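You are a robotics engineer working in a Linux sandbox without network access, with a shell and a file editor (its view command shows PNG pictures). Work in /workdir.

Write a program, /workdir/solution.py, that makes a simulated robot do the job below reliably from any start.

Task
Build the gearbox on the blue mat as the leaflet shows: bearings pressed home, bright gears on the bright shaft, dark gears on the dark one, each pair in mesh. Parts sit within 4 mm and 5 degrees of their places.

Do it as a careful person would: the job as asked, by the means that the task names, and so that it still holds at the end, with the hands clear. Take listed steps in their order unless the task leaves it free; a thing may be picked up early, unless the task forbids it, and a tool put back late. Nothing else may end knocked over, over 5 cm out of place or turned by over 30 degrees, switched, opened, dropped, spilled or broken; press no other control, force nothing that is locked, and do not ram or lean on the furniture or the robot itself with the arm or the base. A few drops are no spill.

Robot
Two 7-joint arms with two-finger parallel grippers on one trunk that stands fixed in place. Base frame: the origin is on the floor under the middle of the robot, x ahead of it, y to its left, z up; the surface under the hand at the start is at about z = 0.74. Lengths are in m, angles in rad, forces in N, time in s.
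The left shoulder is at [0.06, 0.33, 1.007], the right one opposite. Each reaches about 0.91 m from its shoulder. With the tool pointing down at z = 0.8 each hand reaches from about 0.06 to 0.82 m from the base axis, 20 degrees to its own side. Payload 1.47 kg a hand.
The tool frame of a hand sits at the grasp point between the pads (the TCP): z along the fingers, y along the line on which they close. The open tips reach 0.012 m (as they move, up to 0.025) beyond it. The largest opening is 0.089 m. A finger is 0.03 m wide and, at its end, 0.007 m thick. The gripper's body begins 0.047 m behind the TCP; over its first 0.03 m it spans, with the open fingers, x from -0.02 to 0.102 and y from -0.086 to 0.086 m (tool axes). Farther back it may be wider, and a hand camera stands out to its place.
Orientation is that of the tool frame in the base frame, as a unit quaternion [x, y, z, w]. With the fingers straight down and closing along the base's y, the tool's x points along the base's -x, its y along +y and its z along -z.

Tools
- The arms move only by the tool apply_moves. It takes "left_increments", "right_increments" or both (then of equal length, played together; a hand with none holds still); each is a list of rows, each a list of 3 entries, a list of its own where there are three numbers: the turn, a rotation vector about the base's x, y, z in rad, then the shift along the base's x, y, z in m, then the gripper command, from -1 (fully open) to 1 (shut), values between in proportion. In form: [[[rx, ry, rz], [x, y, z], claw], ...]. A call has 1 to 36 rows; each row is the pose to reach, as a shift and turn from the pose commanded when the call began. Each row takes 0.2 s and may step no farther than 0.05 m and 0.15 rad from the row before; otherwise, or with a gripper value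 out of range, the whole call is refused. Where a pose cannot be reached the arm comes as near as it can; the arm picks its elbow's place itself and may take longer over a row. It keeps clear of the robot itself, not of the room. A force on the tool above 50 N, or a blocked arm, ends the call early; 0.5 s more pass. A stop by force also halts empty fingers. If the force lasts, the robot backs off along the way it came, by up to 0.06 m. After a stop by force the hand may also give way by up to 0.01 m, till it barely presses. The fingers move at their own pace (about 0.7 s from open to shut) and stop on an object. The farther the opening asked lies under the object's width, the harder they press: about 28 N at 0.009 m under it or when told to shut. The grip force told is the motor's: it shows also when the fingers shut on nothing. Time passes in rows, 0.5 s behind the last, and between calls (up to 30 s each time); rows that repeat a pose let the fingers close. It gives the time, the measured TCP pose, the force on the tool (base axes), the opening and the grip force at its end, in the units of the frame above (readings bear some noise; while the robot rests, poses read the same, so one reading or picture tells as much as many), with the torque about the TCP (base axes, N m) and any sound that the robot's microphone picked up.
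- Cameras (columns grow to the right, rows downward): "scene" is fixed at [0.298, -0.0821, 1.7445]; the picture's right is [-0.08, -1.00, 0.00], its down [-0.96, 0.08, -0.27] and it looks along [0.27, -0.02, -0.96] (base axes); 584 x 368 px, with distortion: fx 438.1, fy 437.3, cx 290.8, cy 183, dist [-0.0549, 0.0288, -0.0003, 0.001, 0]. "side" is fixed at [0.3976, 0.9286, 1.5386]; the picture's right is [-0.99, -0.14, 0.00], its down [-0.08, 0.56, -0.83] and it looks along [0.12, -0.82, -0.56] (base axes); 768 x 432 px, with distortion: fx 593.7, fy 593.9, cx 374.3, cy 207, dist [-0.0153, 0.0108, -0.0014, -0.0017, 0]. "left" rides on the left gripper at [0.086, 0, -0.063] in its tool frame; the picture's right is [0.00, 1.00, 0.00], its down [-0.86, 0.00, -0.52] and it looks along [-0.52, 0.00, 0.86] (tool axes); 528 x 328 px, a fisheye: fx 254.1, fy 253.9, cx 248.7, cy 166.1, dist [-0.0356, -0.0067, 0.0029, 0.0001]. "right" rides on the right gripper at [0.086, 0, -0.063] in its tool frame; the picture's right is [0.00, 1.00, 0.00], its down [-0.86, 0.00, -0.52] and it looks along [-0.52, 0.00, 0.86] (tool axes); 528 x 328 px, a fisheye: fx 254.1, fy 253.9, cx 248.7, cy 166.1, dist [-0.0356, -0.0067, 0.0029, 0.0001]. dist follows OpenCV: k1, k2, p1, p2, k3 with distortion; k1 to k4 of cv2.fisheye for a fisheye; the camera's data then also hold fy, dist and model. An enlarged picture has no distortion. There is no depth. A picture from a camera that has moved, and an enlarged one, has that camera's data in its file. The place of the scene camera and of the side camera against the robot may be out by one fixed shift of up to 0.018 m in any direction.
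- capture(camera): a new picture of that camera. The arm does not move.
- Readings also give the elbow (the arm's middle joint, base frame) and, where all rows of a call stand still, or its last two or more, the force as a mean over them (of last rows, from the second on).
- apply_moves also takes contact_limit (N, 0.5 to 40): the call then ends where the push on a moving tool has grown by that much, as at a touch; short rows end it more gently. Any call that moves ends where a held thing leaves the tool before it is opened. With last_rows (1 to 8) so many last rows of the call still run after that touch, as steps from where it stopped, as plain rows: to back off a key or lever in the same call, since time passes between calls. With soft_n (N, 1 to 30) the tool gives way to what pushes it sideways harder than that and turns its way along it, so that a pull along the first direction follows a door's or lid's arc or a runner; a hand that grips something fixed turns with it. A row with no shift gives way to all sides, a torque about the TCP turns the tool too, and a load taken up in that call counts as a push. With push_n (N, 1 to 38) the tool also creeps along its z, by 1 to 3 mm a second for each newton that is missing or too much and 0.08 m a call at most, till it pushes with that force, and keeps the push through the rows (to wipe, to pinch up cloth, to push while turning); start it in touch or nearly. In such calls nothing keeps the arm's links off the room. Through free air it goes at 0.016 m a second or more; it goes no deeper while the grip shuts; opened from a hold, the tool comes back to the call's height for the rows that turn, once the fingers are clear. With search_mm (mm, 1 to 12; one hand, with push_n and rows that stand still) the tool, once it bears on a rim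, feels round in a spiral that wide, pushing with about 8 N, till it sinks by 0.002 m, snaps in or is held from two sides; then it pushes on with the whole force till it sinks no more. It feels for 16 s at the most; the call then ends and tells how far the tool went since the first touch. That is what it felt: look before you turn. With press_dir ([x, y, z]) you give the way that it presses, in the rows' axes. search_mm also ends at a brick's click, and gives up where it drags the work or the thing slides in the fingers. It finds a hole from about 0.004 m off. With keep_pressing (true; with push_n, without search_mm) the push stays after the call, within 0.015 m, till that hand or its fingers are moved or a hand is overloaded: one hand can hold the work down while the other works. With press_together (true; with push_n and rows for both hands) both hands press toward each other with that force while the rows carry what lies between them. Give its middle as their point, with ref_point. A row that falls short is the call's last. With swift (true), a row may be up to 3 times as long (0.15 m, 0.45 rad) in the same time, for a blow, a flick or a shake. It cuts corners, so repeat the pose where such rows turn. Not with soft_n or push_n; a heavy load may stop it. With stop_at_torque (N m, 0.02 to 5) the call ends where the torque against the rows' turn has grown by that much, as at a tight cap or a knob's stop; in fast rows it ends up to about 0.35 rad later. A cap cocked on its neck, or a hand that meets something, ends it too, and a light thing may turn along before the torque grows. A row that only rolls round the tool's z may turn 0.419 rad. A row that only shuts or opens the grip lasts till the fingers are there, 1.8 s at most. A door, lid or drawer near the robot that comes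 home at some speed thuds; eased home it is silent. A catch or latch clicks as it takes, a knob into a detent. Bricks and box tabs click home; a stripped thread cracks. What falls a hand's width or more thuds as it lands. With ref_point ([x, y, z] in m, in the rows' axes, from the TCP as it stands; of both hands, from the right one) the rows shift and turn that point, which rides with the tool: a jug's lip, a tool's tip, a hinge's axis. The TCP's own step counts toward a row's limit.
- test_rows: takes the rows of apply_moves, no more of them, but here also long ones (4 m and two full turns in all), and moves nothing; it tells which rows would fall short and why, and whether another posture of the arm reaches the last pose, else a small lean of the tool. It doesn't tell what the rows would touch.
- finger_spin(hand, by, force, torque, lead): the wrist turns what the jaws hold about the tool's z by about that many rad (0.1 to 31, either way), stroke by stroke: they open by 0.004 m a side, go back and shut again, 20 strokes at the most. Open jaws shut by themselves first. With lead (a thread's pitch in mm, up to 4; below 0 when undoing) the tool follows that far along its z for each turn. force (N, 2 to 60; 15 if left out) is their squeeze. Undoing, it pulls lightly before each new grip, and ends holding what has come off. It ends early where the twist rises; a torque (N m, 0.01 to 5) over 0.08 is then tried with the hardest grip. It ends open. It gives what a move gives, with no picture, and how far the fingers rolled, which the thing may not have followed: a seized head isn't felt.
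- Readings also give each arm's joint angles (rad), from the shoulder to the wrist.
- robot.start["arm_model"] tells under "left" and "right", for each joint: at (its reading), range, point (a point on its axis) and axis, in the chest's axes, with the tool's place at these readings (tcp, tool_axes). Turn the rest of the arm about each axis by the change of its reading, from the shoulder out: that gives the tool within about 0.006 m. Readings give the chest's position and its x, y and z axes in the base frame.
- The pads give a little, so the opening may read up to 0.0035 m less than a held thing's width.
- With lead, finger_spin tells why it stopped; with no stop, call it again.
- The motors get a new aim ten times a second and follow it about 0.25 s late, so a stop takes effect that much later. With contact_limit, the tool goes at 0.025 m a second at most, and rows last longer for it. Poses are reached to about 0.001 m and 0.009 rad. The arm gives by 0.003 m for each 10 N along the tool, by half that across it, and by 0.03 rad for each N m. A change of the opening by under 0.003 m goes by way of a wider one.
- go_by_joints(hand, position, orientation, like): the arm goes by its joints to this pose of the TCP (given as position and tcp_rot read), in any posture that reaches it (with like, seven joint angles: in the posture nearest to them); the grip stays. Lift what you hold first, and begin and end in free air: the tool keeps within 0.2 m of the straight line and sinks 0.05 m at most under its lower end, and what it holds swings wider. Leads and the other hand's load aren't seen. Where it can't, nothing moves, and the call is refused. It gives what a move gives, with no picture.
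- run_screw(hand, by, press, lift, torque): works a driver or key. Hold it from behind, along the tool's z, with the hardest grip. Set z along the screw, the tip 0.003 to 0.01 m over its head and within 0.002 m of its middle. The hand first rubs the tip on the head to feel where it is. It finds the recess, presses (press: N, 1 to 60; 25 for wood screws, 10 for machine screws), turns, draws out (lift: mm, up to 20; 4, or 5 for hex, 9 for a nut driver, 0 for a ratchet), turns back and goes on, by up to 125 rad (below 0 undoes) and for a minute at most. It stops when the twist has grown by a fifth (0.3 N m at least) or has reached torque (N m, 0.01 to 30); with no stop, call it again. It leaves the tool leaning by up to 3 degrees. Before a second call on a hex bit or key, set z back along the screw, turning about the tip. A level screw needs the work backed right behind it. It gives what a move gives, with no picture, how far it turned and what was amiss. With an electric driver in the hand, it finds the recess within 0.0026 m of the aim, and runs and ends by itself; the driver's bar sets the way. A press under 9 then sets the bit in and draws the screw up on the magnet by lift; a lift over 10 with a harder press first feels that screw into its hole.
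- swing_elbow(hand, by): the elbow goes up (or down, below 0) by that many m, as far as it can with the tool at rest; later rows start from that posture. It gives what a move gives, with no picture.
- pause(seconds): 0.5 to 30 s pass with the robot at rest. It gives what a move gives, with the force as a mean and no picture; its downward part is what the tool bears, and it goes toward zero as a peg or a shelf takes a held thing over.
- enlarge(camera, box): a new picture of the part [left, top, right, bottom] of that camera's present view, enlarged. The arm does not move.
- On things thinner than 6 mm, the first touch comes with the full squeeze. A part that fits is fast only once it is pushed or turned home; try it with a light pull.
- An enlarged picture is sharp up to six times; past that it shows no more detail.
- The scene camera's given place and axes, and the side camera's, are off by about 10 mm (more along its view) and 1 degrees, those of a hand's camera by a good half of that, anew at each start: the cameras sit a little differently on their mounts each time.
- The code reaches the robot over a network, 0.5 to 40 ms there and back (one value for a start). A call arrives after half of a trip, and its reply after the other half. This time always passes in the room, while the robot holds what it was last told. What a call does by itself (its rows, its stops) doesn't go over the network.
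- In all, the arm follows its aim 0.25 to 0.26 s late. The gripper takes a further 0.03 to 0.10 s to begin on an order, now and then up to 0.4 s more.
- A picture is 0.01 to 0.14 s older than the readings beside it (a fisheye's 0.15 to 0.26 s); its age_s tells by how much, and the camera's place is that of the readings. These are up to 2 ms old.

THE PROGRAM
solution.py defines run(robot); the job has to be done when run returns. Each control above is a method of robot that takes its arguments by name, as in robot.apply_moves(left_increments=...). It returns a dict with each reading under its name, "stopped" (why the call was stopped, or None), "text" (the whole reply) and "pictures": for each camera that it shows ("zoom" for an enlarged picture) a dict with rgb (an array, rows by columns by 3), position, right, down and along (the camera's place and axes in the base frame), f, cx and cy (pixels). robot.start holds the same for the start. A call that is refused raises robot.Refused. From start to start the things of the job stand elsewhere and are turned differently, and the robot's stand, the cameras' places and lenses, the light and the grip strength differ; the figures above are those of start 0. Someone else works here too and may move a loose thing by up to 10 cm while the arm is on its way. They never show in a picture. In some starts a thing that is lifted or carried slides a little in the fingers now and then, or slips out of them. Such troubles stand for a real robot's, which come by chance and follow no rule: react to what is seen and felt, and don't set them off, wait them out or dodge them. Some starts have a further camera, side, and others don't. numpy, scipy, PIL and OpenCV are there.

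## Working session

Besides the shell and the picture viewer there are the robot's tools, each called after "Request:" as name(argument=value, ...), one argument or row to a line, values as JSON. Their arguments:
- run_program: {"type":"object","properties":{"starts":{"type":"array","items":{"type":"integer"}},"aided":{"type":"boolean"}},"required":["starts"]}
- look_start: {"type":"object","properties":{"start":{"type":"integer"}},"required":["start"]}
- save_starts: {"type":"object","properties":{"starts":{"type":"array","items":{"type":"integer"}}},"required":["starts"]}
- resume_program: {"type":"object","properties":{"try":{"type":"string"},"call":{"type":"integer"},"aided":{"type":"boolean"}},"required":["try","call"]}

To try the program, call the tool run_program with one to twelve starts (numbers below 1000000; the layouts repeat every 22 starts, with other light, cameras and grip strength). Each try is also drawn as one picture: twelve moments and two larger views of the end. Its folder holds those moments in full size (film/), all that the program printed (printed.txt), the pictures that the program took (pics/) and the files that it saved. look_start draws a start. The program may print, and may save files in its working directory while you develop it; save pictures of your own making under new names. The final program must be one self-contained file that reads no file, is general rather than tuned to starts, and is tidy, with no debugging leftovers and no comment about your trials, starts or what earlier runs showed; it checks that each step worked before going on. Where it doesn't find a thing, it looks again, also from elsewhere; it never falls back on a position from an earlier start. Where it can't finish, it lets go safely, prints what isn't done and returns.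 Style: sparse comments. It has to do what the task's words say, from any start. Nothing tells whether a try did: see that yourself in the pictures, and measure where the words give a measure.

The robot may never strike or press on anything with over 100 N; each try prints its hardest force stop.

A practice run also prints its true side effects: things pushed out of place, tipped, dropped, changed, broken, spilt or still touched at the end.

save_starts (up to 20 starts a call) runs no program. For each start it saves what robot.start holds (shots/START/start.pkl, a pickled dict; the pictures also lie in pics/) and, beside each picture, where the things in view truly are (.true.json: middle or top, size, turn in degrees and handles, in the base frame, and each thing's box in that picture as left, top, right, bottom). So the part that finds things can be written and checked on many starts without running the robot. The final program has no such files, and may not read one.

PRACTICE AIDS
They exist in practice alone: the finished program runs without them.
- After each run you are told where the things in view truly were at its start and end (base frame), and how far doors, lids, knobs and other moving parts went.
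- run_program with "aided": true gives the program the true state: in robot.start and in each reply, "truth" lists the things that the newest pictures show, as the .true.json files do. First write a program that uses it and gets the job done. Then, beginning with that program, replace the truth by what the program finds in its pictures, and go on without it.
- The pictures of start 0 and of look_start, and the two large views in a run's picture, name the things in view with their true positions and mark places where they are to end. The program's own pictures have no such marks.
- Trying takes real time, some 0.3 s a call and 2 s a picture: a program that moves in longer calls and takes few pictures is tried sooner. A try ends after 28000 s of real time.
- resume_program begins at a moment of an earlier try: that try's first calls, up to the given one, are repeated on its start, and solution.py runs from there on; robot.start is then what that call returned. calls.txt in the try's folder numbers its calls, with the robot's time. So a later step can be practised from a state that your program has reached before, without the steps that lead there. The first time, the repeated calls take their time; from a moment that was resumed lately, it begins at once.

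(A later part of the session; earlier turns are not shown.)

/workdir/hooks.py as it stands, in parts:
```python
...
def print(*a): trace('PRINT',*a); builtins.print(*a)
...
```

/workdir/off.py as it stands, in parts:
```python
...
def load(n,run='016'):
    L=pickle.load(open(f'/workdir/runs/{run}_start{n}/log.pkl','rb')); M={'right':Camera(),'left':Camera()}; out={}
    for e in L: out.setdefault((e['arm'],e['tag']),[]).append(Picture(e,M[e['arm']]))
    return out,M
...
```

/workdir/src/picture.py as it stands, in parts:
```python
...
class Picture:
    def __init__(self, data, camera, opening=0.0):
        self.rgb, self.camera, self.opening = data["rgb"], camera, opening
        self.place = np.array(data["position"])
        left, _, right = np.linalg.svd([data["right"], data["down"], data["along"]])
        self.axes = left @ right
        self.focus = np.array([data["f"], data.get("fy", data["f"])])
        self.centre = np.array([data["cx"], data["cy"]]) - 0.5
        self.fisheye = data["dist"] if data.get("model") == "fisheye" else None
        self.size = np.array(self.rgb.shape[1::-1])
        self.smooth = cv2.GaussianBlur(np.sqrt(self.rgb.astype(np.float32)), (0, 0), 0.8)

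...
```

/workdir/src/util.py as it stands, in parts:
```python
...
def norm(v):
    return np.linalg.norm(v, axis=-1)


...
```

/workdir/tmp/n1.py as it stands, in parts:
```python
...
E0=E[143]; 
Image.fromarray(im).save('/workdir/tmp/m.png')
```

Request:
run_program(
  starts=[2200,2204,2205,2209,2210,2211,2212],
)

```text
start 2200: the program ran to its end; ended at 853 s after 526 calls; force stops 0; side effects: none; picture: runs/038_start2200/film.png
truly, at the start (base frame, m): long bright shaft middle [0.724, -0.314, 0.796], turned -92.0 degrees; dark shaft middle [0.723, -0.36, 0.791], turned -92.0 degrees; short yellow-plated spindle middle [0.824, -0.385, 0.771], turned -159.0 degrees; shift drum middle [0.421, -0.263, 0.782], turned 140.0 degrees; bronze thrust collar middle [0.656, -0.005, 0.744], turned 32.0 degrees; bronze thrust collar middle [0.435, -0.187, 0.744], turned -73.0 degrees; hollow dowel middle [0.506, -0.277, 0.75], turned 102.0 degrees; bright red-ringed gear middle [0.511, -0.155, 0.746], turned 157.0 degrees; dark red-ringed gear middle [0.576, 0.212, 0.746], turned 47.0 degrees; bright yellow-ringed gear middle [0.444, 0.063, 0.746], turned 79.0 degrees; dark yellow-ringed gear middle [0.765, 0.156, 0.746], turned 63.0 degrees; bright green-ringed gear middle [0.552, 0.11, 0.746], turned 88.0 degrees; dark green-ringed gear middle [0.722, 0.04, 0.746], turned -107.0 degrees; bright blue-ringed gear middle [0.483, 0.196, 0.746], turned 162.0 degrees; dark blue-ringed gear middle [0.571, 0.016, 0.746], turned -3.0 degrees; white-ringed kick pinion middle [0.356, -0.061, 0.746], turned 1.0 degrees
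truly, at the end (base frame, m): long bright shaft middle [0.604, -0.13, 0.813], turned -92.0 degrees; dark shaft middle [0.604, -0.17, 0.808], turned -92.0 degrees; short yellow-plated spindle middle [0.631, -0.209, 0.793], turned -129.0 degrees; shift drum middle [0.654, -0.145, 0.804], turned 142.0 degrees; bronze thrust collar middle [0.604, -0.129, 0.837], turned 32.0 degrees; hollow dowel middle [0.659, -0.23, 0.795], turned 79.0 degrees; bronze thrust collar middle [0.604, -0.17, 0.837], turned -71.0 degrees; hollow dowel middle [0.563, -0.106, 0.795], turned 79.0 degrees; bright red-ringed gear middle [0.604, -0.129, 0.791], turned 135.0 degrees; dark red-ringed gear middle [0.604, -0.169, 0.791], turned 71.0 degrees; bright yellow-ringed gear middle [0.604, -0.13, 0.803], turned 80.0 degrees; dark yellow-ringed gear middle [0.604, -0.17, 0.803], turned 94.0 degrees; bright green-ringed gear middle [0.604, -0.129, 0.815], turned 83.0 degrees; dark green-ringed gear middle [0.604, -0.169, 0.815], turned 134.0 degrees; bright blue-ringed gear middle [0.604, -0.129, 0.827], turned 160.0 degrees; dark blue-ringed gear middle [0.604, -0.17, 0.827], turned -3.0 degrees
The gearbox is built.

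start 2204: the program ran to its end; ended at 908 s after 578 calls; force stops 0; side effects: none; picture: runs/038_start2204/film.png
truly, at the start (base frame, m): long bright shaft middle [0.682, -0.339, 0.796], turned -94.0 degrees; dark shaft middle [0.679, -0.385, 0.791], turned -94.0 degrees; short yellow-plated spindle middle [0.57, -0.364, 0.771], turned 143.0 degrees; shift drum middle [0.725, -0.255, 0.782], turned -119.0 degrees; bronze thrust collar middle [0.858, -0.473, 0.744], turned 64.0 degrees; hollow dowel middle [0.507, -0.278, 0.75], turned 157.0 degrees; bronze thrust collar middle [0.389, -0.168, 0.744], turned -162.0 degrees; bright red-ringed gear middle [0.49, -0.04, 0.746], turned 179.0 degrees; dark red-ringed gear middle [0.632, 0.014, 0.746], turned -103.0 degrees; bright yellow-ringed gear middle [0.587, 0.092, 0.746], turned -24.0 degrees; dark yellow-ringed gear middle [0.865, 0.17, 0.746], turned -163.0 degrees; bright green-ringed gear middle [0.403, 0.102, 0.746], turned -28.0 degrees; dark green-ringed gear middle [0.779, 0.167, 0.746], turned 155.0 degrees; bright blue-ringed gear middle [0.722, -0.134, 0.746], turned -53.0 degrees; dark blue-ringed gear middle [0.381, 0.241, 0.746], turned 126.0 degrees; white-ringed kick pinion middle [0.726, 0.064, 0.746], turned 149.0 degrees
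truly, at the end (base frame, m): long bright shaft middle [0.604, -0.13, 0.813], turned -96.0 degrees; dark shaft middle [0.604, -0.169, 0.808], turned -94.0 degrees; short yellow-plated spindle middle [0.631, -0.209, 0.793], turned 148.0 degrees; shift drum middle [0.654, -0.145, 0.804], turned -119.0 degrees; bronze thrust collar middle [0.604, -0.169, 0.837], turned -3.0 degrees; hollow dowel middle [0.659, -0.23, 0.795], turned 157.0 degrees; bronze thrust collar middle [0.604, -0.13, 0.837], turned -161.0 degrees; hollow dowel middle [0.563, -0.106, 0.795], turned -133.0 degrees; bright red-ringed gear middle [0.604, -0.13, 0.791], turned 172.0 degrees; dark red-ringed gear middle [0.604, -0.169, 0.791], turned -95.0 degrees; bright yellow-ringed gear middle [0.604, -0.129, 0.803], turned -17.0 degrees; dark yellow-ringed gear middle [0.604, -0.169, 0.803], turned -149.0 degrees; bright green-ringed gear middle [0.605, -0.13, 0.815], turned -24.0 degrees; dark green-ringed gear middle [0.604, -0.169, 0.815], turned -169.0 degrees; bright blue-ringed gear middle [0.604, -0.13, 0.827], turned -43.0 degrees; dark blue-ringed gear middle [0.604, -0.17, 0.827], turned 149.0 degrees
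The kick pinion: it slipped in the fingers.
The gearbox is built.

start 2205: the program ran to its end; ended at 926 s after 543 calls; force stops 0; side effects: none; picture: runs/038_start2205/film.png
truly, at the start (base frame, m): long bright shaft middle [0.719, -0.236, 0.796], turned -88.0 degrees; dark shaft middle [0.72, -0.282, 0.791], turned -88.0 degrees; short yellow-plated spindle middle [0.584, -0.26, 0.771], turned -107.0 degrees; shift drum middle [0.525, -0.306, 0.782], turned -61.0 degrees; bronze thrust collar middle [0.47, 0.009, 0.744], turned -104.0 degrees; hollow dowel middle [0.521, -0.423, 0.75], turned 41.0 degrees; bronze thrust collar middle [0.837, -0.392, 0.744], turned 113.0 degrees; hollow dowel middle [0.775, -0.421, 0.75], turned -103.0 degrees; bright red-ringed gear middle [0.823, 0.182, 0.746], turned -53.0 degrees; dark red-ringed gear middle [0.618, 0.177, 0.746], turned -119.0 degrees; bright yellow-ringed gear middle [0.456, -0.085, 0.746], turned 40.0 degrees; dark yellow-ringed gear middle [0.376, 0.173, 0.746], turned -106.0 degrees; bright green-ringed gear middle [0.586, 0.256, 0.746], turned -7.0 degrees; dark green-ringed gear middle [0.724, 0.122, 0.746], turned -160.0 degrees; bright blue-ringed gear middle [0.5, -0.19, 0.746], turned 5.0 degrees; dark blue-ringed gear middle [0.547, 0.063, 0.746], turned -174.0 degrees
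truly, at the end (base frame, m): long bright shaft middle [0.604, -0.08, 0.813], turned -89.0 degrees; dark shaft middle [0.604, -0.12, 0.808], turned -89.0 degrees; short yellow-plated spindle middle [0.631, -0.158, 0.793], turned -106.0 degrees; shift drum middle [0.654, -0.095, 0.804], turned -92.0 degrees; bronze thrust collar middle [0.604, -0.08, 0.837], turned -104.0 degrees; hollow dowel middle [0.563, -0.056, 0.795], turned 42.0 degrees; bronze thrust collar middle [0.604, -0.119, 0.837], turned 45.0 degrees; hollow dowel middle [0.659, -0.18, 0.795], turned 130.0 degrees; bright red-ringed gear middle [0.604, -0.08, 0.791], turned -71.0 degrees; dark red-ringed gear middle [0.604, -0.119, 0.791], turned -7.0 degrees; bright yellow-ringed gear middle [0.604, -0.08, 0.803], turned -2.0 degrees; dark yellow-ringed gear middle [0.604, -0.12, 0.803], turned -144.0 degrees; bright green-ringed gear middle [0.604, -0.079, 0.815], turned 56.0 degrees; dark green-ringed gear middle [0.604, -0.119, 0.815], turned 49.0 degrees; bright blue-ringed gear middle [0.604, -0.08, 0.827], turned 5.0 degrees; dark blue-ringed gear middle [0.604, -0.119, 0.827], turned 131.0 degrees
The bearing: the fingers met something on the way down.
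The gearbox is built.

start 2209: the program ran to its end; ended at 1150 s after 655 calls; force stops 0; side effects: none; picture: runs/038_start2209/film.png
truly, at the start (base frame, m): long bright shaft middle [0.721, -0.241, 0.796], turned -86.0 degrees; dark shaft middle [0.724, -0.287, 0.791], turned -86.0 degrees; short yellow-plated spindle middle [0.43, -0.39, 0.771], turned -164.0 degrees; shift drum middle [0.478, -0.097, 0.756], turned -127.0 degrees; bronze thrust collar middle [0.801, -0.379, 0.744], turned -7.0 degrees; hollow dowel middle [0.73, -0.019, 0.75], turned 25.0 degrees; bronze thrust collar middle [0.476, -0.265, 0.744], turned -169.0 degrees; hollow dowel middle [0.471, -0.348, 0.75], turned 3.0 degrees; bright red-ringed gear middle [0.493, -0.193, 0.746], turned 64.0 degrees; dark red-ringed gear middle [0.451, 0.231, 0.746], turned 9.0 degrees; bright yellow-ringed gear middle [0.828, 0.176, 0.746], turned -6.0 degrees; dark yellow-ringed gear middle [0.588, 0.176, 0.746], turned -101.0 degrees; bright green-ringed gear middle [0.644, 0.26, 0.746], turned -96.0 degrees; dark green-ringed gear middle [0.574, -0.255, 0.746], turned 29.0 degrees; bright blue-ringed gear middle [0.413, -0.082, 0.746], turned 169.0 degrees; dark blue-ringed gear middle [0.454, 0.001, 0.746], turned 104.0 degrees
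truly, at the end (base frame, m): long bright shaft middle [0.604, -0.08, 0.813], turned -86.0 degrees; dark shaft middle [0.604, -0.12, 0.808], turned -85.0 degrees; short yellow-plated spindle middle [0.631, -0.159, 0.793], turned -165.0 degrees; shift drum middle [0.654, -0.095, 0.804], turned -176.0 degrees; bronze thrust collar middle [0.604, -0.12, 0.837], turned -21.0 degrees; hollow dowel middle [0.563, -0.056, 0.795], turned 25.0 degrees; bronze thrust collar middle [0.604, -0.08, 0.837], turned -170.0 degrees; hollow dowel middle [0.471, -0.348, 0.75], turned 3.0 degrees; bright red-ringed gear middle [0.604, -0.08, 0.791], turned 73.0 degrees; dark red-ringed gear middle [0.604, -0.12, 0.791], turned 3.0 degrees; bright yellow-ringed gear middle [0.604, -0.08, 0.803], turned -7.0 degrees; dark yellow-ringed gear middle [0.604, -0.119, 0.803], turned 57.0 degrees; bright green-ringed gear middle [0.604, -0.08, 0.815], turned -82.0 degrees; dark green-ringed gear middle [0.604, -0.12, 0.815], turned 30.0 degrees; bright blue-ringed gear middle [0.604, -0.08, 0.827], turned -169.0 degrees; dark blue-ringed gear middle [0.604, -0.12, 0.827], turned 171.0 degrees
The bearing: it is not where it was seen.
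The dark yellow gear: the right arm was stopped on its way: stopped (right hand): the held thing left the tool; the commanded pose is now the measured one.
The dowel: no clear way for the right arm.
The dowel: no clear way for the right arm.
The dowel: no clear way for the right arm.
The dowel: no clear way for the right arm.
The dowel: no clear way for the right arm.
The dowel: no clear way for the right arm.
The dowel: no clear way for the right arm.
The dowel: no clear way for the right arm.
The dowel: no clear way for the right arm.
The dowel: no clear way for the right arm.
The dowel: no clear way for the right arm.
The dowel: no clear way for the right arm.
The dowel: no clear way for the right arm.
The dowel: no clear way for the right arm.
The dowel: no clear way for the right arm.
The dowel: no clear way for the right arm.
The dowel: no clear way for the right arm.
The dowel: no clear way for the right arm.
Stopped: the dowel could not be fitted. Not fitted: dowel.

start 2210: the program ran to its end; ended at 825 s after 467 calls; force stops 0; side effects: none; picture: runs/038_start2210/film.png
truly, at the start (base frame, m): long bright shaft middle [0.725, -0.273, 0.796], turned -93.0 degrees; dark shaft middle [0.722, -0.319, 0.791], turned -93.0 degrees; short yellow-plated spindle middle [0.501, -0.258, 0.771], turned 131.0 degrees; shift drum middle [0.718, -0.193, 0.782], turned -165.0 degrees; bronze thrust collar middle [0.597, -0.393, 0.744], turned -55.0 degrees; hollow dowel middle [0.559, -0.47, 0.75], turned 95.0 degrees; bronze thrust collar middle [0.899, -0.394, 0.744], turned 178.0 degrees; hollow dowel middle [0.527, -0.375, 0.75], turned 177.0 degrees; bright red-ringed gear middle [0.552, -0.256, 0.746], turned -126.0 degrees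; dark red-ringed gear middle [0.568, 0.181, 0.746], turned -29.0 degrees; bright yellow-ringed gear middle [0.717, -0.136, 0.746], turned 26.0 degrees; dark yellow-ringed gear middle [0.461, -0.06, 0.746], turned 33.0 degrees; bright green-ringed gear middle [0.683, 0.014, 0.746], turned -82.0 degrees; dark green-ringed gear middle [0.852, 0.133, 0.746], turned -169.0 degrees; bright blue-ringed gear middle [0.477, 0.024, 0.746], turned -111.0 degrees; dark blue-ringed gear middle [0.561, 0.082, 0.746], turned -11.0 degrees
truly, at the end (base frame, m): long bright shaft middle [0.604, -0.13, 0.813], turned -96.0 degrees; dark shaft middle [0.604, -0.169, 0.808], turned -93.0 degrees; short yellow-plated spindle middle [0.631, -0.209, 0.793], turned 124.0 degrees; shift drum middle [0.718, -0.193, 0.782], turned -165.0 degrees; bronze thrust collar middle [0.604, -0.13, 0.837], turned -62.0 degrees; hollow dowel middle [0.559, -0.47, 0.75], turned 95.0 degrees; bronze thrust collar middle [0.899, -0.394, 0.744], turned 178.0 degrees; hollow dowel middle [0.527, -0.375, 0.75], turned 177.0 degrees; bright red-ringed gear middle [0.604, -0.13, 0.791], turned -98.0 degrees; dark red-ringed gear middle [0.604, -0.169, 0.791], turned 76.0 degrees; bright yellow-ringed gear middle [0.604, -0.129, 0.803], turned 33.0 degrees; dark yellow-ringed gear middle [0.604, -0.169, 0.803], turned 85.0 degrees; bright green-ringed gear middle [0.604, -0.13, 0.815], turned -44.0 degrees; dark green-ringed gear middle [0.604, -0.17, 0.815], turned -139.0 degrees; bright blue-ringed gear middle [0.604, -0.13, 0.827], turned -107.0 degrees; dark blue-ringed gear middle [0.604, -0.169, 0.827], turned -40.0 degrees
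The collar: no clear way for the right arm.
The collar: no clear way for the right arm.
The collar: no clear way for the right arm.
The collar: no clear way for the right arm.
The collar: no clear way for the right arm.
The collar: no clear way for the right arm.
The collar: no clear way for the right arm.
The collar: no clear way for the right arm.
The collar: no clear way for the right arm.
The collar: no clear way for the right arm.
The collar: no clear way for the right arm.
The collar: no clear way for the right arm.
The collar: no clear way for the right arm.
The collar: no clear way for the right arm.
The collar: no clear way for the right arm.
The collar: no clear way for the right arm.
The collar: no clear way for the right arm.
The collar: no clear way for the right arm.
Stopped: the collar could not be fitted. Not fitted: collar, shift drum, dowel, dowel.

start 2211: the program ran to its end; ended at 1149 s after 521 calls; force stops 0; side effects: none; picture: runs/038_start2211/film.png
truly, at the start (base frame, m): long bright shaft middle [0.733, -0.225, 0.796], turned -88.0 degrees; dark shaft middle [0.735, -0.271, 0.791], turned -88.0 degrees; short yellow-plated spindle middle [0.739, -0.129, 0.771], turned -149.0 degrees; shift drum middle [0.548, -0.316, 0.782], turned -146.0 degrees; bronze thrust collar middle [0.512, -0.204, 0.744], turned -87.0 degrees; hollow dowel middle [0.546, -0.412, 0.75], turned 95.0 degrees; bronze thrust collar middle [0.607, -0.358, 0.744], turned 13.0 degrees; hollow dowel middle [0.507, -0.157, 0.75], turned -167.0 degrees; bright red-ringed gear middle [0.519, -0.077, 0.746], turned 156.0 degrees; dark red-ringed gear middle [0.406, 0.065, 0.746], turned -20.0 degrees; bright yellow-ringed gear middle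 [0.777, 0.267, 0.746], turned 22.0 degrees; dark yellow-ringed gear middle [0.499, 0.061, 0.746], turned -129.0 degrees; bright green-ringed gear middle [0.683, 0.108, 0.746], turned 36.0 degrees; dark green-ringed gear middle [0.452, 0.279, 0.746], turned 150.0 degrees; bright blue-ringed gear middle [0.43, -0.034, 0.746], turned -127.0 degrees; dark blue-ringed gear middle [0.608, 0.078, 0.746], turned -1.0 degrees
truly, at the end (base frame, m): long bright shaft middle [0.604, -0.08, 0.813], turned -88.0 degrees; dark shaft middle [0.604, -0.119, 0.808], turned -85.0 degrees; short yellow-plated spindle middle [0.631, -0.158, 0.793], turned -135.0 degrees; shift drum middle [0.548, -0.316, 0.782], turned -146.0 degrees; bronze thrust collar middle [0.512, -0.204, 0.744], turned -87.0 degrees; hollow dowel middle [0.546, -0.412, 0.75], turned 95.0 degrees; bronze thrust collar middle [0.607, -0.358, 0.744], turned 13.0 degrees; hollow dowel middle [0.507, -0.157, 0.75], turned -167.0 degrees; bright red-ringed gear middle [0.603, -0.08, 0.791], turned -163.0 degrees; dark red-ringed gear middle [0.604, -0.119, 0.791], turned 46.0 degrees; bright yellow-ringed gear middle [0.604, -0.079, 0.803], turned 25.0 degrees; dark yellow-ringed gear middle [0.604, -0.119, 0.803], turned -121.0 degrees; bright green-ringed gear middle [0.604, -0.08, 0.815], turned 80.0 degrees; dark green-ringed gear middle [0.609, -0.007, 0.795], turned -8.0 degrees; bright blue-ringed gear middle [0.43, -0.034, 0.746], turned -127.0 degrees; dark blue-ringed gear middle [0.608, 0.078, 0.746], turned -1.0 degrees
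The spindle: it slipped in the fingers.
The dark green gear: the right arm was stopped on its way: stopped (right hand): the held thing left the tool; the commanded pose is now the measured one.
The dark green gear: it was not found.
The dark green gear: it was not found.
The dark green gear: it was not found.
Stopped: the dark green gear could not be fitted. Not fitted: dark green gear, bright blue gear, dark blue gear, collar, collar, shift drum, dowel, dowel.

start 2212: the program ran to its end; ended at 977 s after 576 calls; force stops 0; side effects: none; picture: runs/038_start2212/film.png
truly, at the start (base frame, m): long bright shaft middle [0.723, -0.307, 0.796], turned -88.0 degrees; dark shaft middle [0.725, -0.353, 0.791], turned -88.0 degrees; short yellow-plated spindle middle [0.708, -0.12, 0.771], turned -157.0 degrees; shift drum middle [0.613, -0.276, 0.782], turned 178.0 degrees; bronze thrust collar middle [0.363, -0.328, 0.744], turned 136.0 degrees; hollow dowel middle [0.458, -0.149, 0.75], turned -11.0 degrees; bronze thrust collar middle [0.577, -0.397, 0.744], turned 95.0 degrees; hollow dowel middle [0.828, -0.424, 0.75], turned -121.0 degrees; bright red-ringed gear middle [0.439, 0.049, 0.746], turned -158.0 degrees; dark red-ringed gear middle [0.692, 0.226, 0.746], turned -1.0 degrees; bright yellow-ringed gear middle [0.53, 0.227, 0.746], turned 41.0 degrees; dark yellow-ringed gear middle [0.495, 0.114, 0.746], turned 15.0 degrees; bright green-ringed gear middle [0.598, 0.06, 0.746], turned 98.0 degrees; dark green-ringed gear middle [0.702, 0.012, 0.746], turned 65.0 degrees; bright blue-ringed gear middle [0.477, -0.232, 0.746], turned 52.0 degrees; dark blue-ringed gear middle [0.453, 0.186, 0.746], turned -8.0 degrees
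truly, at the end (base frame, m): long bright shaft middle [0.604, -0.13, 0.813], turned -88.0 degrees; dark shaft middle [0.604, -0.169, 0.808], turned -89.0 degrees; short yellow-plated spindle middle [0.631, -0.209, 0.793], turned -164.0 degrees; shift drum middle [0.654, -0.145, 0.804], turned 118.0 degrees; bronze thrust collar middle [0.604, -0.17, 0.837], turned 151.0 degrees; hollow dowel middle [0.563, -0.106, 0.795], turned -15.0 degrees; bronze thrust collar middle [0.604, -0.129, 0.837], turned 88.0 degrees; hollow dowel middle [0.659, -0.23, 0.795], turned 24.0 degrees; bright red-ringed gear middle [0.604, -0.129, 0.791], turned -154.0 degrees; dark red-ringed gear middle [0.604, -0.17, 0.791], turned 29.0 degrees; bright yellow-ringed gear middle [0.604, -0.129, 0.803], turned 60.0 degrees; dark yellow-ringed gear middle [0.604, -0.17, 0.803], turned -23.0 degrees; bright green-ringed gear middle [0.604, -0.129, 0.815], turned 94.0 degrees; dark green-ringed gear middle [0.604, -0.17, 0.815], turned 126.0 degrees; bright blue-ringed gear middle [0.604, -0.129, 0.827], turned 59.0 degrees; dark blue-ringed gear middle [0.604, -0.169, 0.827], turned -66.0 degrees
The gearbox is built.
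```

```bash
cd /workdir; ls runs/038_start2209 runs/038_start2211; ls runs/038_start2211/pics | tail -3; for s in 2209 2210; do echo == $s; wc -l runs/038_start$s/calls.txt; tail -48 runs/038_start$s/calls.txt | cut -c1-250 | head -16; tail -4 runs/038_start$s/calls.txt | cut -c1-250; done
```

```text
runs/038_start2209:
calls.txt
film
film.png
pics
printed.txt
solution.py

runs/038_start2211:
calls.txt
film
film.png
pics
printed.txt
solution.py
573_zoom.png
575_zoom.json
575_zoom.png
== 2209
655 runs/038_start2209/calls.txt
608 1075.8 s go_by_joints
609 1076.1 s enlarge
610 1080.9 s apply_moves
611 1081.2 s enlarge
612 1083.6 s apply_moves
613 1083.9 s enlarge
614 1091.7 s apply_moves
615 1093.1 s apply_moves
616 1098.2 s apply_moves
617 1098.5 s enlarge
618 1100.5 s go_by_joints
619 1100.9 s enlarge
620 1102.8 s apply_moves
621 1104.3 s go_by_joints
622 1104.6 s enlarge
623 1106.8 s go_by_joints
652 1144.0 s enlarge
653 1146.0 s go_by_joints
654 1146.3 s enlarge
655 1149.6 s go_by_joints
== 2210
467 runs/038_start2210/calls.txt
420 720.7 s enlarge
421 723.4 s apply_moves
422 724.5 s go_by_joints
423 724.8 s enlarge
424 727.5 s apply_moves
425 728.5 s apply_moves
426 728.8 s enlarge
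427 731.9 s apply_moves
428 732.9 s go_by_joints
429 733.7 s go_by_joints
430 735.2 s go_by_joints
431 736.8 s go_by_joints
432 737.8 s go_by_joints
433 738.7 s go_by_joints
434 739.7 s go_by_joints
435 740.0 s enlarge
464 788.4 s apply_moves
465 788.7 s enlarge
466 790.9 s apply_moves
467 824.6 s go_by_joints
```

View /workdir/runs/038_start2211/film.png

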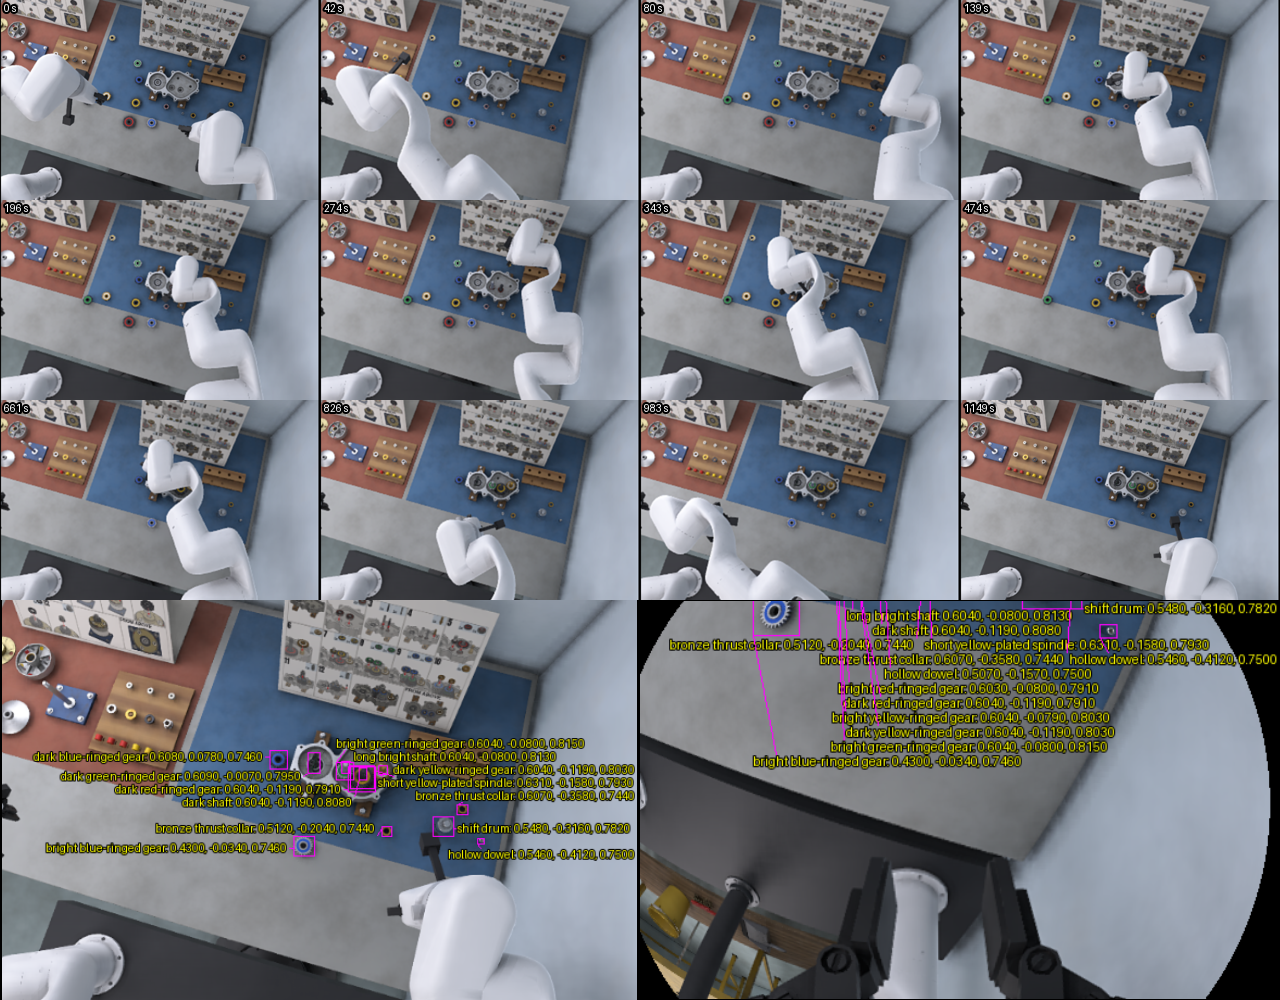

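```bash
cd /workdir && cat off.py | head -60; cat tmp/v.py; cat > tmp/near.py <<'E'
import sys,json,glob,numpy as np,cv2
run=sys.argv[1]; P=np.array([float(x) for x in sys.argv[2].split(',')]); first=int(sys.argv[3]); R=float(sys.argv[4]) if len(sys.argv)>4 else 0.06
tiles=[]
for j in sorted(glob.glob(f'/workdir/runs/{run}/pics/*zoom.json')):
    n=int(j.split('/')[-1][:3])
    if n<first: continue
    d=json.load(open(j)); A=np.array([d['right'],d['down'],d['along']]); l=A@(P-np.array(d['position']))
    if l[2]<=0: continue
    u=d['f']*l[0]/l[2]+d['cx']; v=d['f']*l[1]/l[2]+d['cy']; im=cv2.imread(j[:-4]+'png'); h=d['f']*R/l[2]
    if not(0.4*h<u<im.shape[1]-0.4*h and 0.4*h<v<im.shape[0]-0.4*h): continue
    M=np.array([[150/h,0,150-u*150/h],[0,150/h,150-v*150/h]]); t=cv2.warpAffine(im,M,(300,300)); cv2.putText(t,f"{n} d{np.linalg.norm(l):.2f}",(4,16),0,0.5,(0,255,255),1); tiles.append((np.linalg.norm(l),n,t))
print(len(tiles)); tiles=sorted(sorted(tiles,key=lambda t:t[0])[:12],key=lambda t:t[1]); T=[t[2] for t in tiles]
while len(T)%4: T.append(T[0]*0)
cv2.imwrite('/workdir/tmp/m.png',np.vstack([np.hstack(T[i:i+4]) for i in range(0,len(T),4)]))
E
grep -n "" runs/038_start2211/calls.txt | sed -n '330,400p' | awk '{printf "%s %s %s; ", $1,$2,substr($4,1,5)}'; timeout 60 python tmp/near.py 038_start2211 0.609,-0.007,0.795 400
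```

```text
import pickle,sys,glob,json
from PIL import Image
ns=globals()
for f in ('head','util','kin','picture','case','parts','bench','sight','arm','plan','scout','job'):
    try: exec(compile(open(f'/workdir/src/{f}.py').read(),f'src/{f}.py','exec'),ns)
    except FileNotFoundError: pass
np.set_printoptions(precision=2,suppress=True,linewidth=200,legacy='1.25')
from dev import grid
def load(n,run='016'):
    L=pickle.load(open(f'/workdir/runs/{run}_start{n}/log.pkl','rb')); M={'right':Camera(),'left':Camera()}; out={}
    for e in L: out.setdefault((e['arm'],e['tag']),[]).append(Picture(e,M[e['arm']]))
    return out,M
def cal(n):
    P,M=load(n); c=pickle.load(open(f'/workdir/tmp/cal{n}.pkl','rb')); M['right'].mount=c[0]; M['left'].mount=c[1]; case=Frame(c[2]-[0,0,.054,0])
    fl=case.lay(*circle(np.array([35,-48,FLOOR]),12))[0]
    for a in M: M[a].grey=np.median(np.concatenate([e.sample(e.smooth,e.project(fl)) for e in P[a,'case']]),0)
    return P,case
def bench_for(n,B=None):
    P,c=cal(n); B=B or Bench(); B.set_case(c); B.rack=Frame(pickle.load(open(f'/workdir/tmp/rack{n}.pkl','rb'))); B.loose=[]; B.fitted=[]; return P,B
def rgbplan(p,middle,span,step):
    px=p.project(square_grid(np.array(middle),span,step)); return (np.clip(p.sample(p.smooth,px)**2,0,255)*p.shows(px)[...,None]).astype(np.uint8)
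def draw(p,pts,im=None,col=(255,0,255)):
    im=p.rgb.copy() if im is None else im
    for q in p.project(pts):
        if p.shows(q,1): im[int(round(q[1])),int(round(q[0]))]=col
    return im
def truth(n):
    T={}
    for f in glob.glob(f'/workdir/shots/{n%22}/pics/*.true.json'):
        for t in json.load(open(f))['things']: T[t['name'],tuple(np.round(t['centre'],2))]=t
    return list(T.values())
STARTS=(0,1,9,14,15,29)
def short(g): return g.kind.name.replace('bright','b').replace('dark','d').replace(' gear','').replace(' ','')+('' if g.upright else '~')
def crop(B,p,part,txt,half=None,n=180,known=None):
    q=p.project(part.centre); s=(half or max(part.kind.height*0.6,part.kind.radius*1.5))*MM*p.focus[0]/norm(p.eye-part.centre); h=n//2; k=h/s
    im=cv2.warpAffine(p.rgb,np.array([[k,0,h-k*q[0]],[0,k,h-k*q[1]]]),(n,n),flags=cv2.INTER_CUBIC)
    sh=seen_outline(B,part,p,known); pts=vis(part,p) if sh is None else sh[0]
    for u in (p.project(pts)-q)*k+h:
        if (0<u).all() and (u<n-1).all(): im[int(round(u[1])),int(round(u[0]))]=(255,0,255)
    cv2.putText(im,txt,(2,12),0,0.4,(255,255,0)); return im
KIND={k.name:k for k in KIT}
def runpics(name):
    out=[]; f=open(f'/workdir/runs/{name}/pics.pkl','rb')
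    while True:
        try: out.append(pickle.load(f))
        except Exception: return out
_B=None
def state(e):
    """bench, picture, held for a pics.pkl entry"""
    global _B
    _B=_B or Bench(); B=_B
    B.case,B.mat,B.leaflet,B.rack=[None if f is None else Frame(f) for f in e['frames']]
    mk=lambda t: Part(KIND[t[0]],t[1],t[2],t[3])
    B.loose=[mk(t) for t in e['loose']]; B.fitted=[mk(t) for t in e['fitted']]; B.surveyed=True
    c=Camera(); c.mount,c.grey=e['mount'],e['grey']
    p=Picture(dict(e,rgb=cv2.imdecode(e['jpg'],1)),c,e['opening'])
    return B,p,(mk(e['held']) if e['held'] else None)
def vis(g,p):
    a,_,s=g.outline(p.eye); return a[s>=0]
def things(e):
import sys; sys.path.insert(0,'/workdir')
from off import *
ims=[]
for a in sys.argv[1:]:
    if 'start' in a: E=runpics(a); continue
    i=int(a); B,p,h=state(E[i-1]); k=520/p.rgb.shape[1]; im=cv2.resize(p.rgb,None,fx=k,fy=k,interpolation=cv2.INTER_AREA)
    def dr(g,col):
        for q in (p.project(vis(g,p))+.5)*k:
            if 0<q[0]<im.shape[1]-1 and 0<q[1]<im.shape[0]-1: im[int(q[1]),int(q[0])]=col
    if h: dr(h.carried(*p.tool()),(255,0,255))
    for g in B.loose: dr(g,(0,255,255))
    cv2.putText(im,f'p{i}',(4,16),0,0.6,(255,255,0)); ims.append(im)
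grid(ims,3)
330:330 582.5 apply; 331:331 582.8 enlar; 332:332 587.0 apply; 333:333 588.0 apply; 334:334 592.4 apply; 335:335 592.8 enlar; 336:336 595.4 go_by; 337:337 595.7 enlar; 338:338 599.0 apply; 339:339 602.4 go_by; 340:340 602.8 enlar; 341:341 605.5 apply; 342:342 606.4 apply; 343:343 606.8 enlar; 344:344 609.9 apply; 345:345 611.8 go_by; 346:346 613.3 go_by; 347:347 614.9 go_by; 348:348 616.4 go_by; 349:349 618.0 go_by; 350:350 619.5 go_by; 351:351 621.0 go_by; 352:352 621.4 enlar; 353:353 622.6 apply; 354:354 622.9 enlar; 355:355 627.1 apply; 356:356 628.0 apply; 357:357 632.0 apply; 358:358 632.3 enlar; 359:359 637.8 go_by; 360:360 638.2 enlar; 361:361 640.1 apply; 362:362 642.3 go_by; 363:363 642.6 enlar; 364:364 645.3 apply; 365:365 646.2 apply; 366:366 646.6 enlar; 367:367 649.7 apply; 368:368 651.2 go_by; 369:369 652.4 go_by; 370:370 653.6 go_by; 371:371 654.8 go_by; 372:372 656.0 go_by; 373:373 657.3 go_by; 374:374 658.5 go_by; 375:375 659.8 go_by; 376:376 660.5 apply; 377:377 661.8 go_by; 378:378 662.1 enlar; 379:379 666.9 go_by; 380:380 667.2 enlar; 381:381 685.8 go_by; 382:382 686.1 enlar; 383:383 696.1 go_by; 384:384 696.4 enlar; 385:385 703.2 go_by; 386:386 703.5 enlar; 387:387 713.0 go_by; 388:388 713.3 enlar; 389:389 719.2 go_by; 390:390 719.5 enlar; 391:391 725.4 go_by; 392:392 725.7 enlar; 393:393 733.1 go_by; 394:394 736.6 go_by; 395:395 737.0 enlar; 396:396 744.7 go_by; 397:397 746.2 go_by; 398:398 746.5 enlar; 399:399 755.6 go_by; 400:400 755.9 enlar; 17
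```

View /workdir/tmp/m.png

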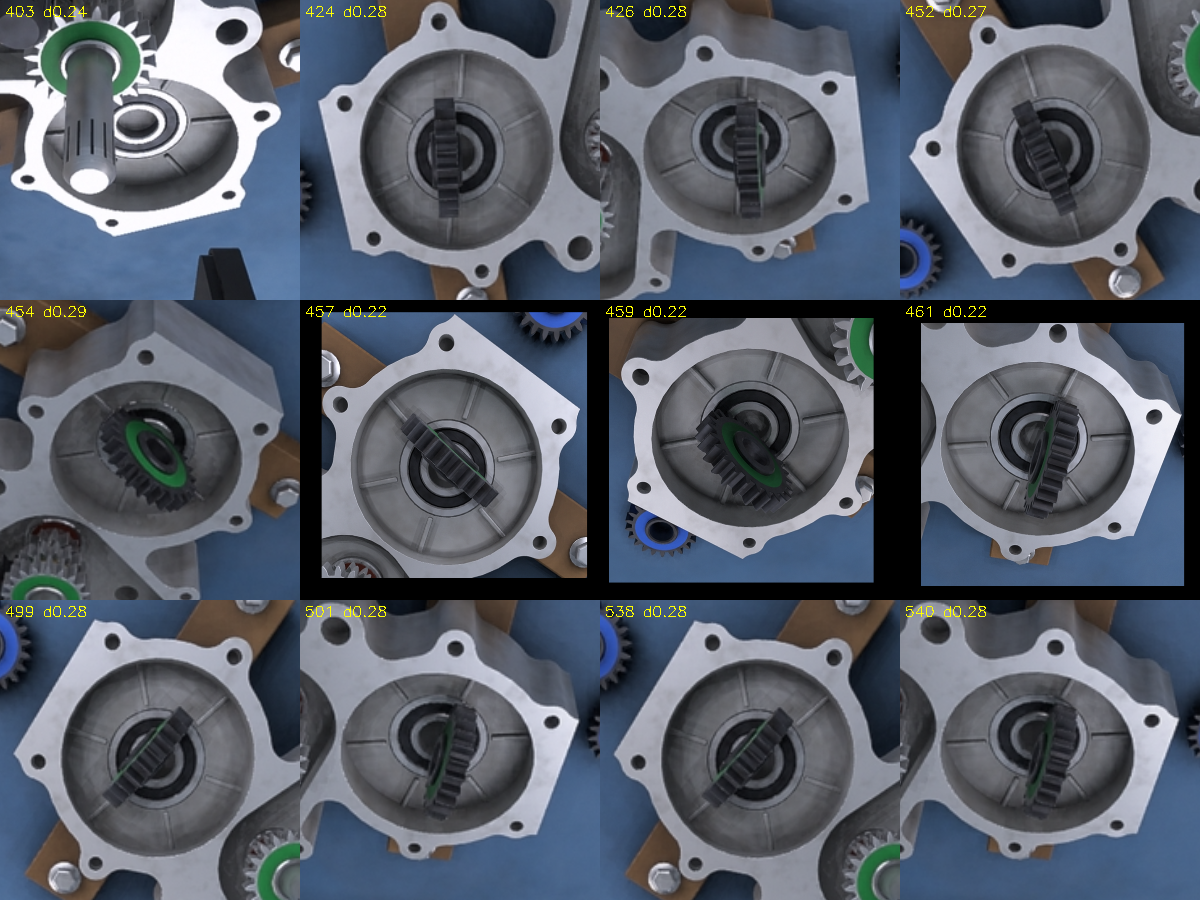

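```bash
cd /workdir && ls runs/038_start2211/pics | head -30 | tr '\n' ' '; cat runs/038_start2211/pics/457_zoom.json | tr -d ' \n' | cut -c1-700; echo; sed -n 60,90p off.py; head -24 runs/038_start2211/calls.txt | awk '{printf "%s %s; ", $1,$4}'
```

```text
000_left.json 000_left.png 000_right.json 000_right.png 000_scene.json 000_scene.png 000_side.json 000_side.png 005_right.json 005_right.png 007_right.json 007_right.png 010_zoom.json 010_zoom.png 012_zoom.json 012_zoom.png 015_zoom.json 015_zoom.png 018_zoom.json 018_zoom.png 021_zoom.json 021_zoom.png 024_zoom.json 024_zoom.png 029_zoom.json 029_zoom.png 032_zoom.json 032_zoom.png 035_zoom.json 035_zoom.png {"position":[0.6068,0.0004,1.0151],"right":[0.8273,0.5618,0.002],"down":[0.5375,-0.7927,0.2875],"along":[0.1631,-0.2368,-0.9578],"f":1057.8,"cx":269.5,"cy":553.4,"age_s":0.229}

def things(e):
    T=e.get('truth') or []; return T.get('things',T) if isinstance(T,dict) else T
def trace(*a): pass
1 go_by_joints; 2 apply_moves; 3 go_by_joints; 4 capture; 5 go_by_joints; 6 capture; 7 go_by_joints; 8 enlarge; 9 go_by_joints; 10 enlarge; 11 go_by_joints; 12 enlarge; 13 go_by_joints; 14 enlarge; 15 go_by_joints; 16 enlarge; 17 go_by_joints; 18 enlarge; 19 go_by_joints; 20 apply_moves; 21 go_by_joints; 22 enlarge; 23 go_by_joints; 24 enlarge; 
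```

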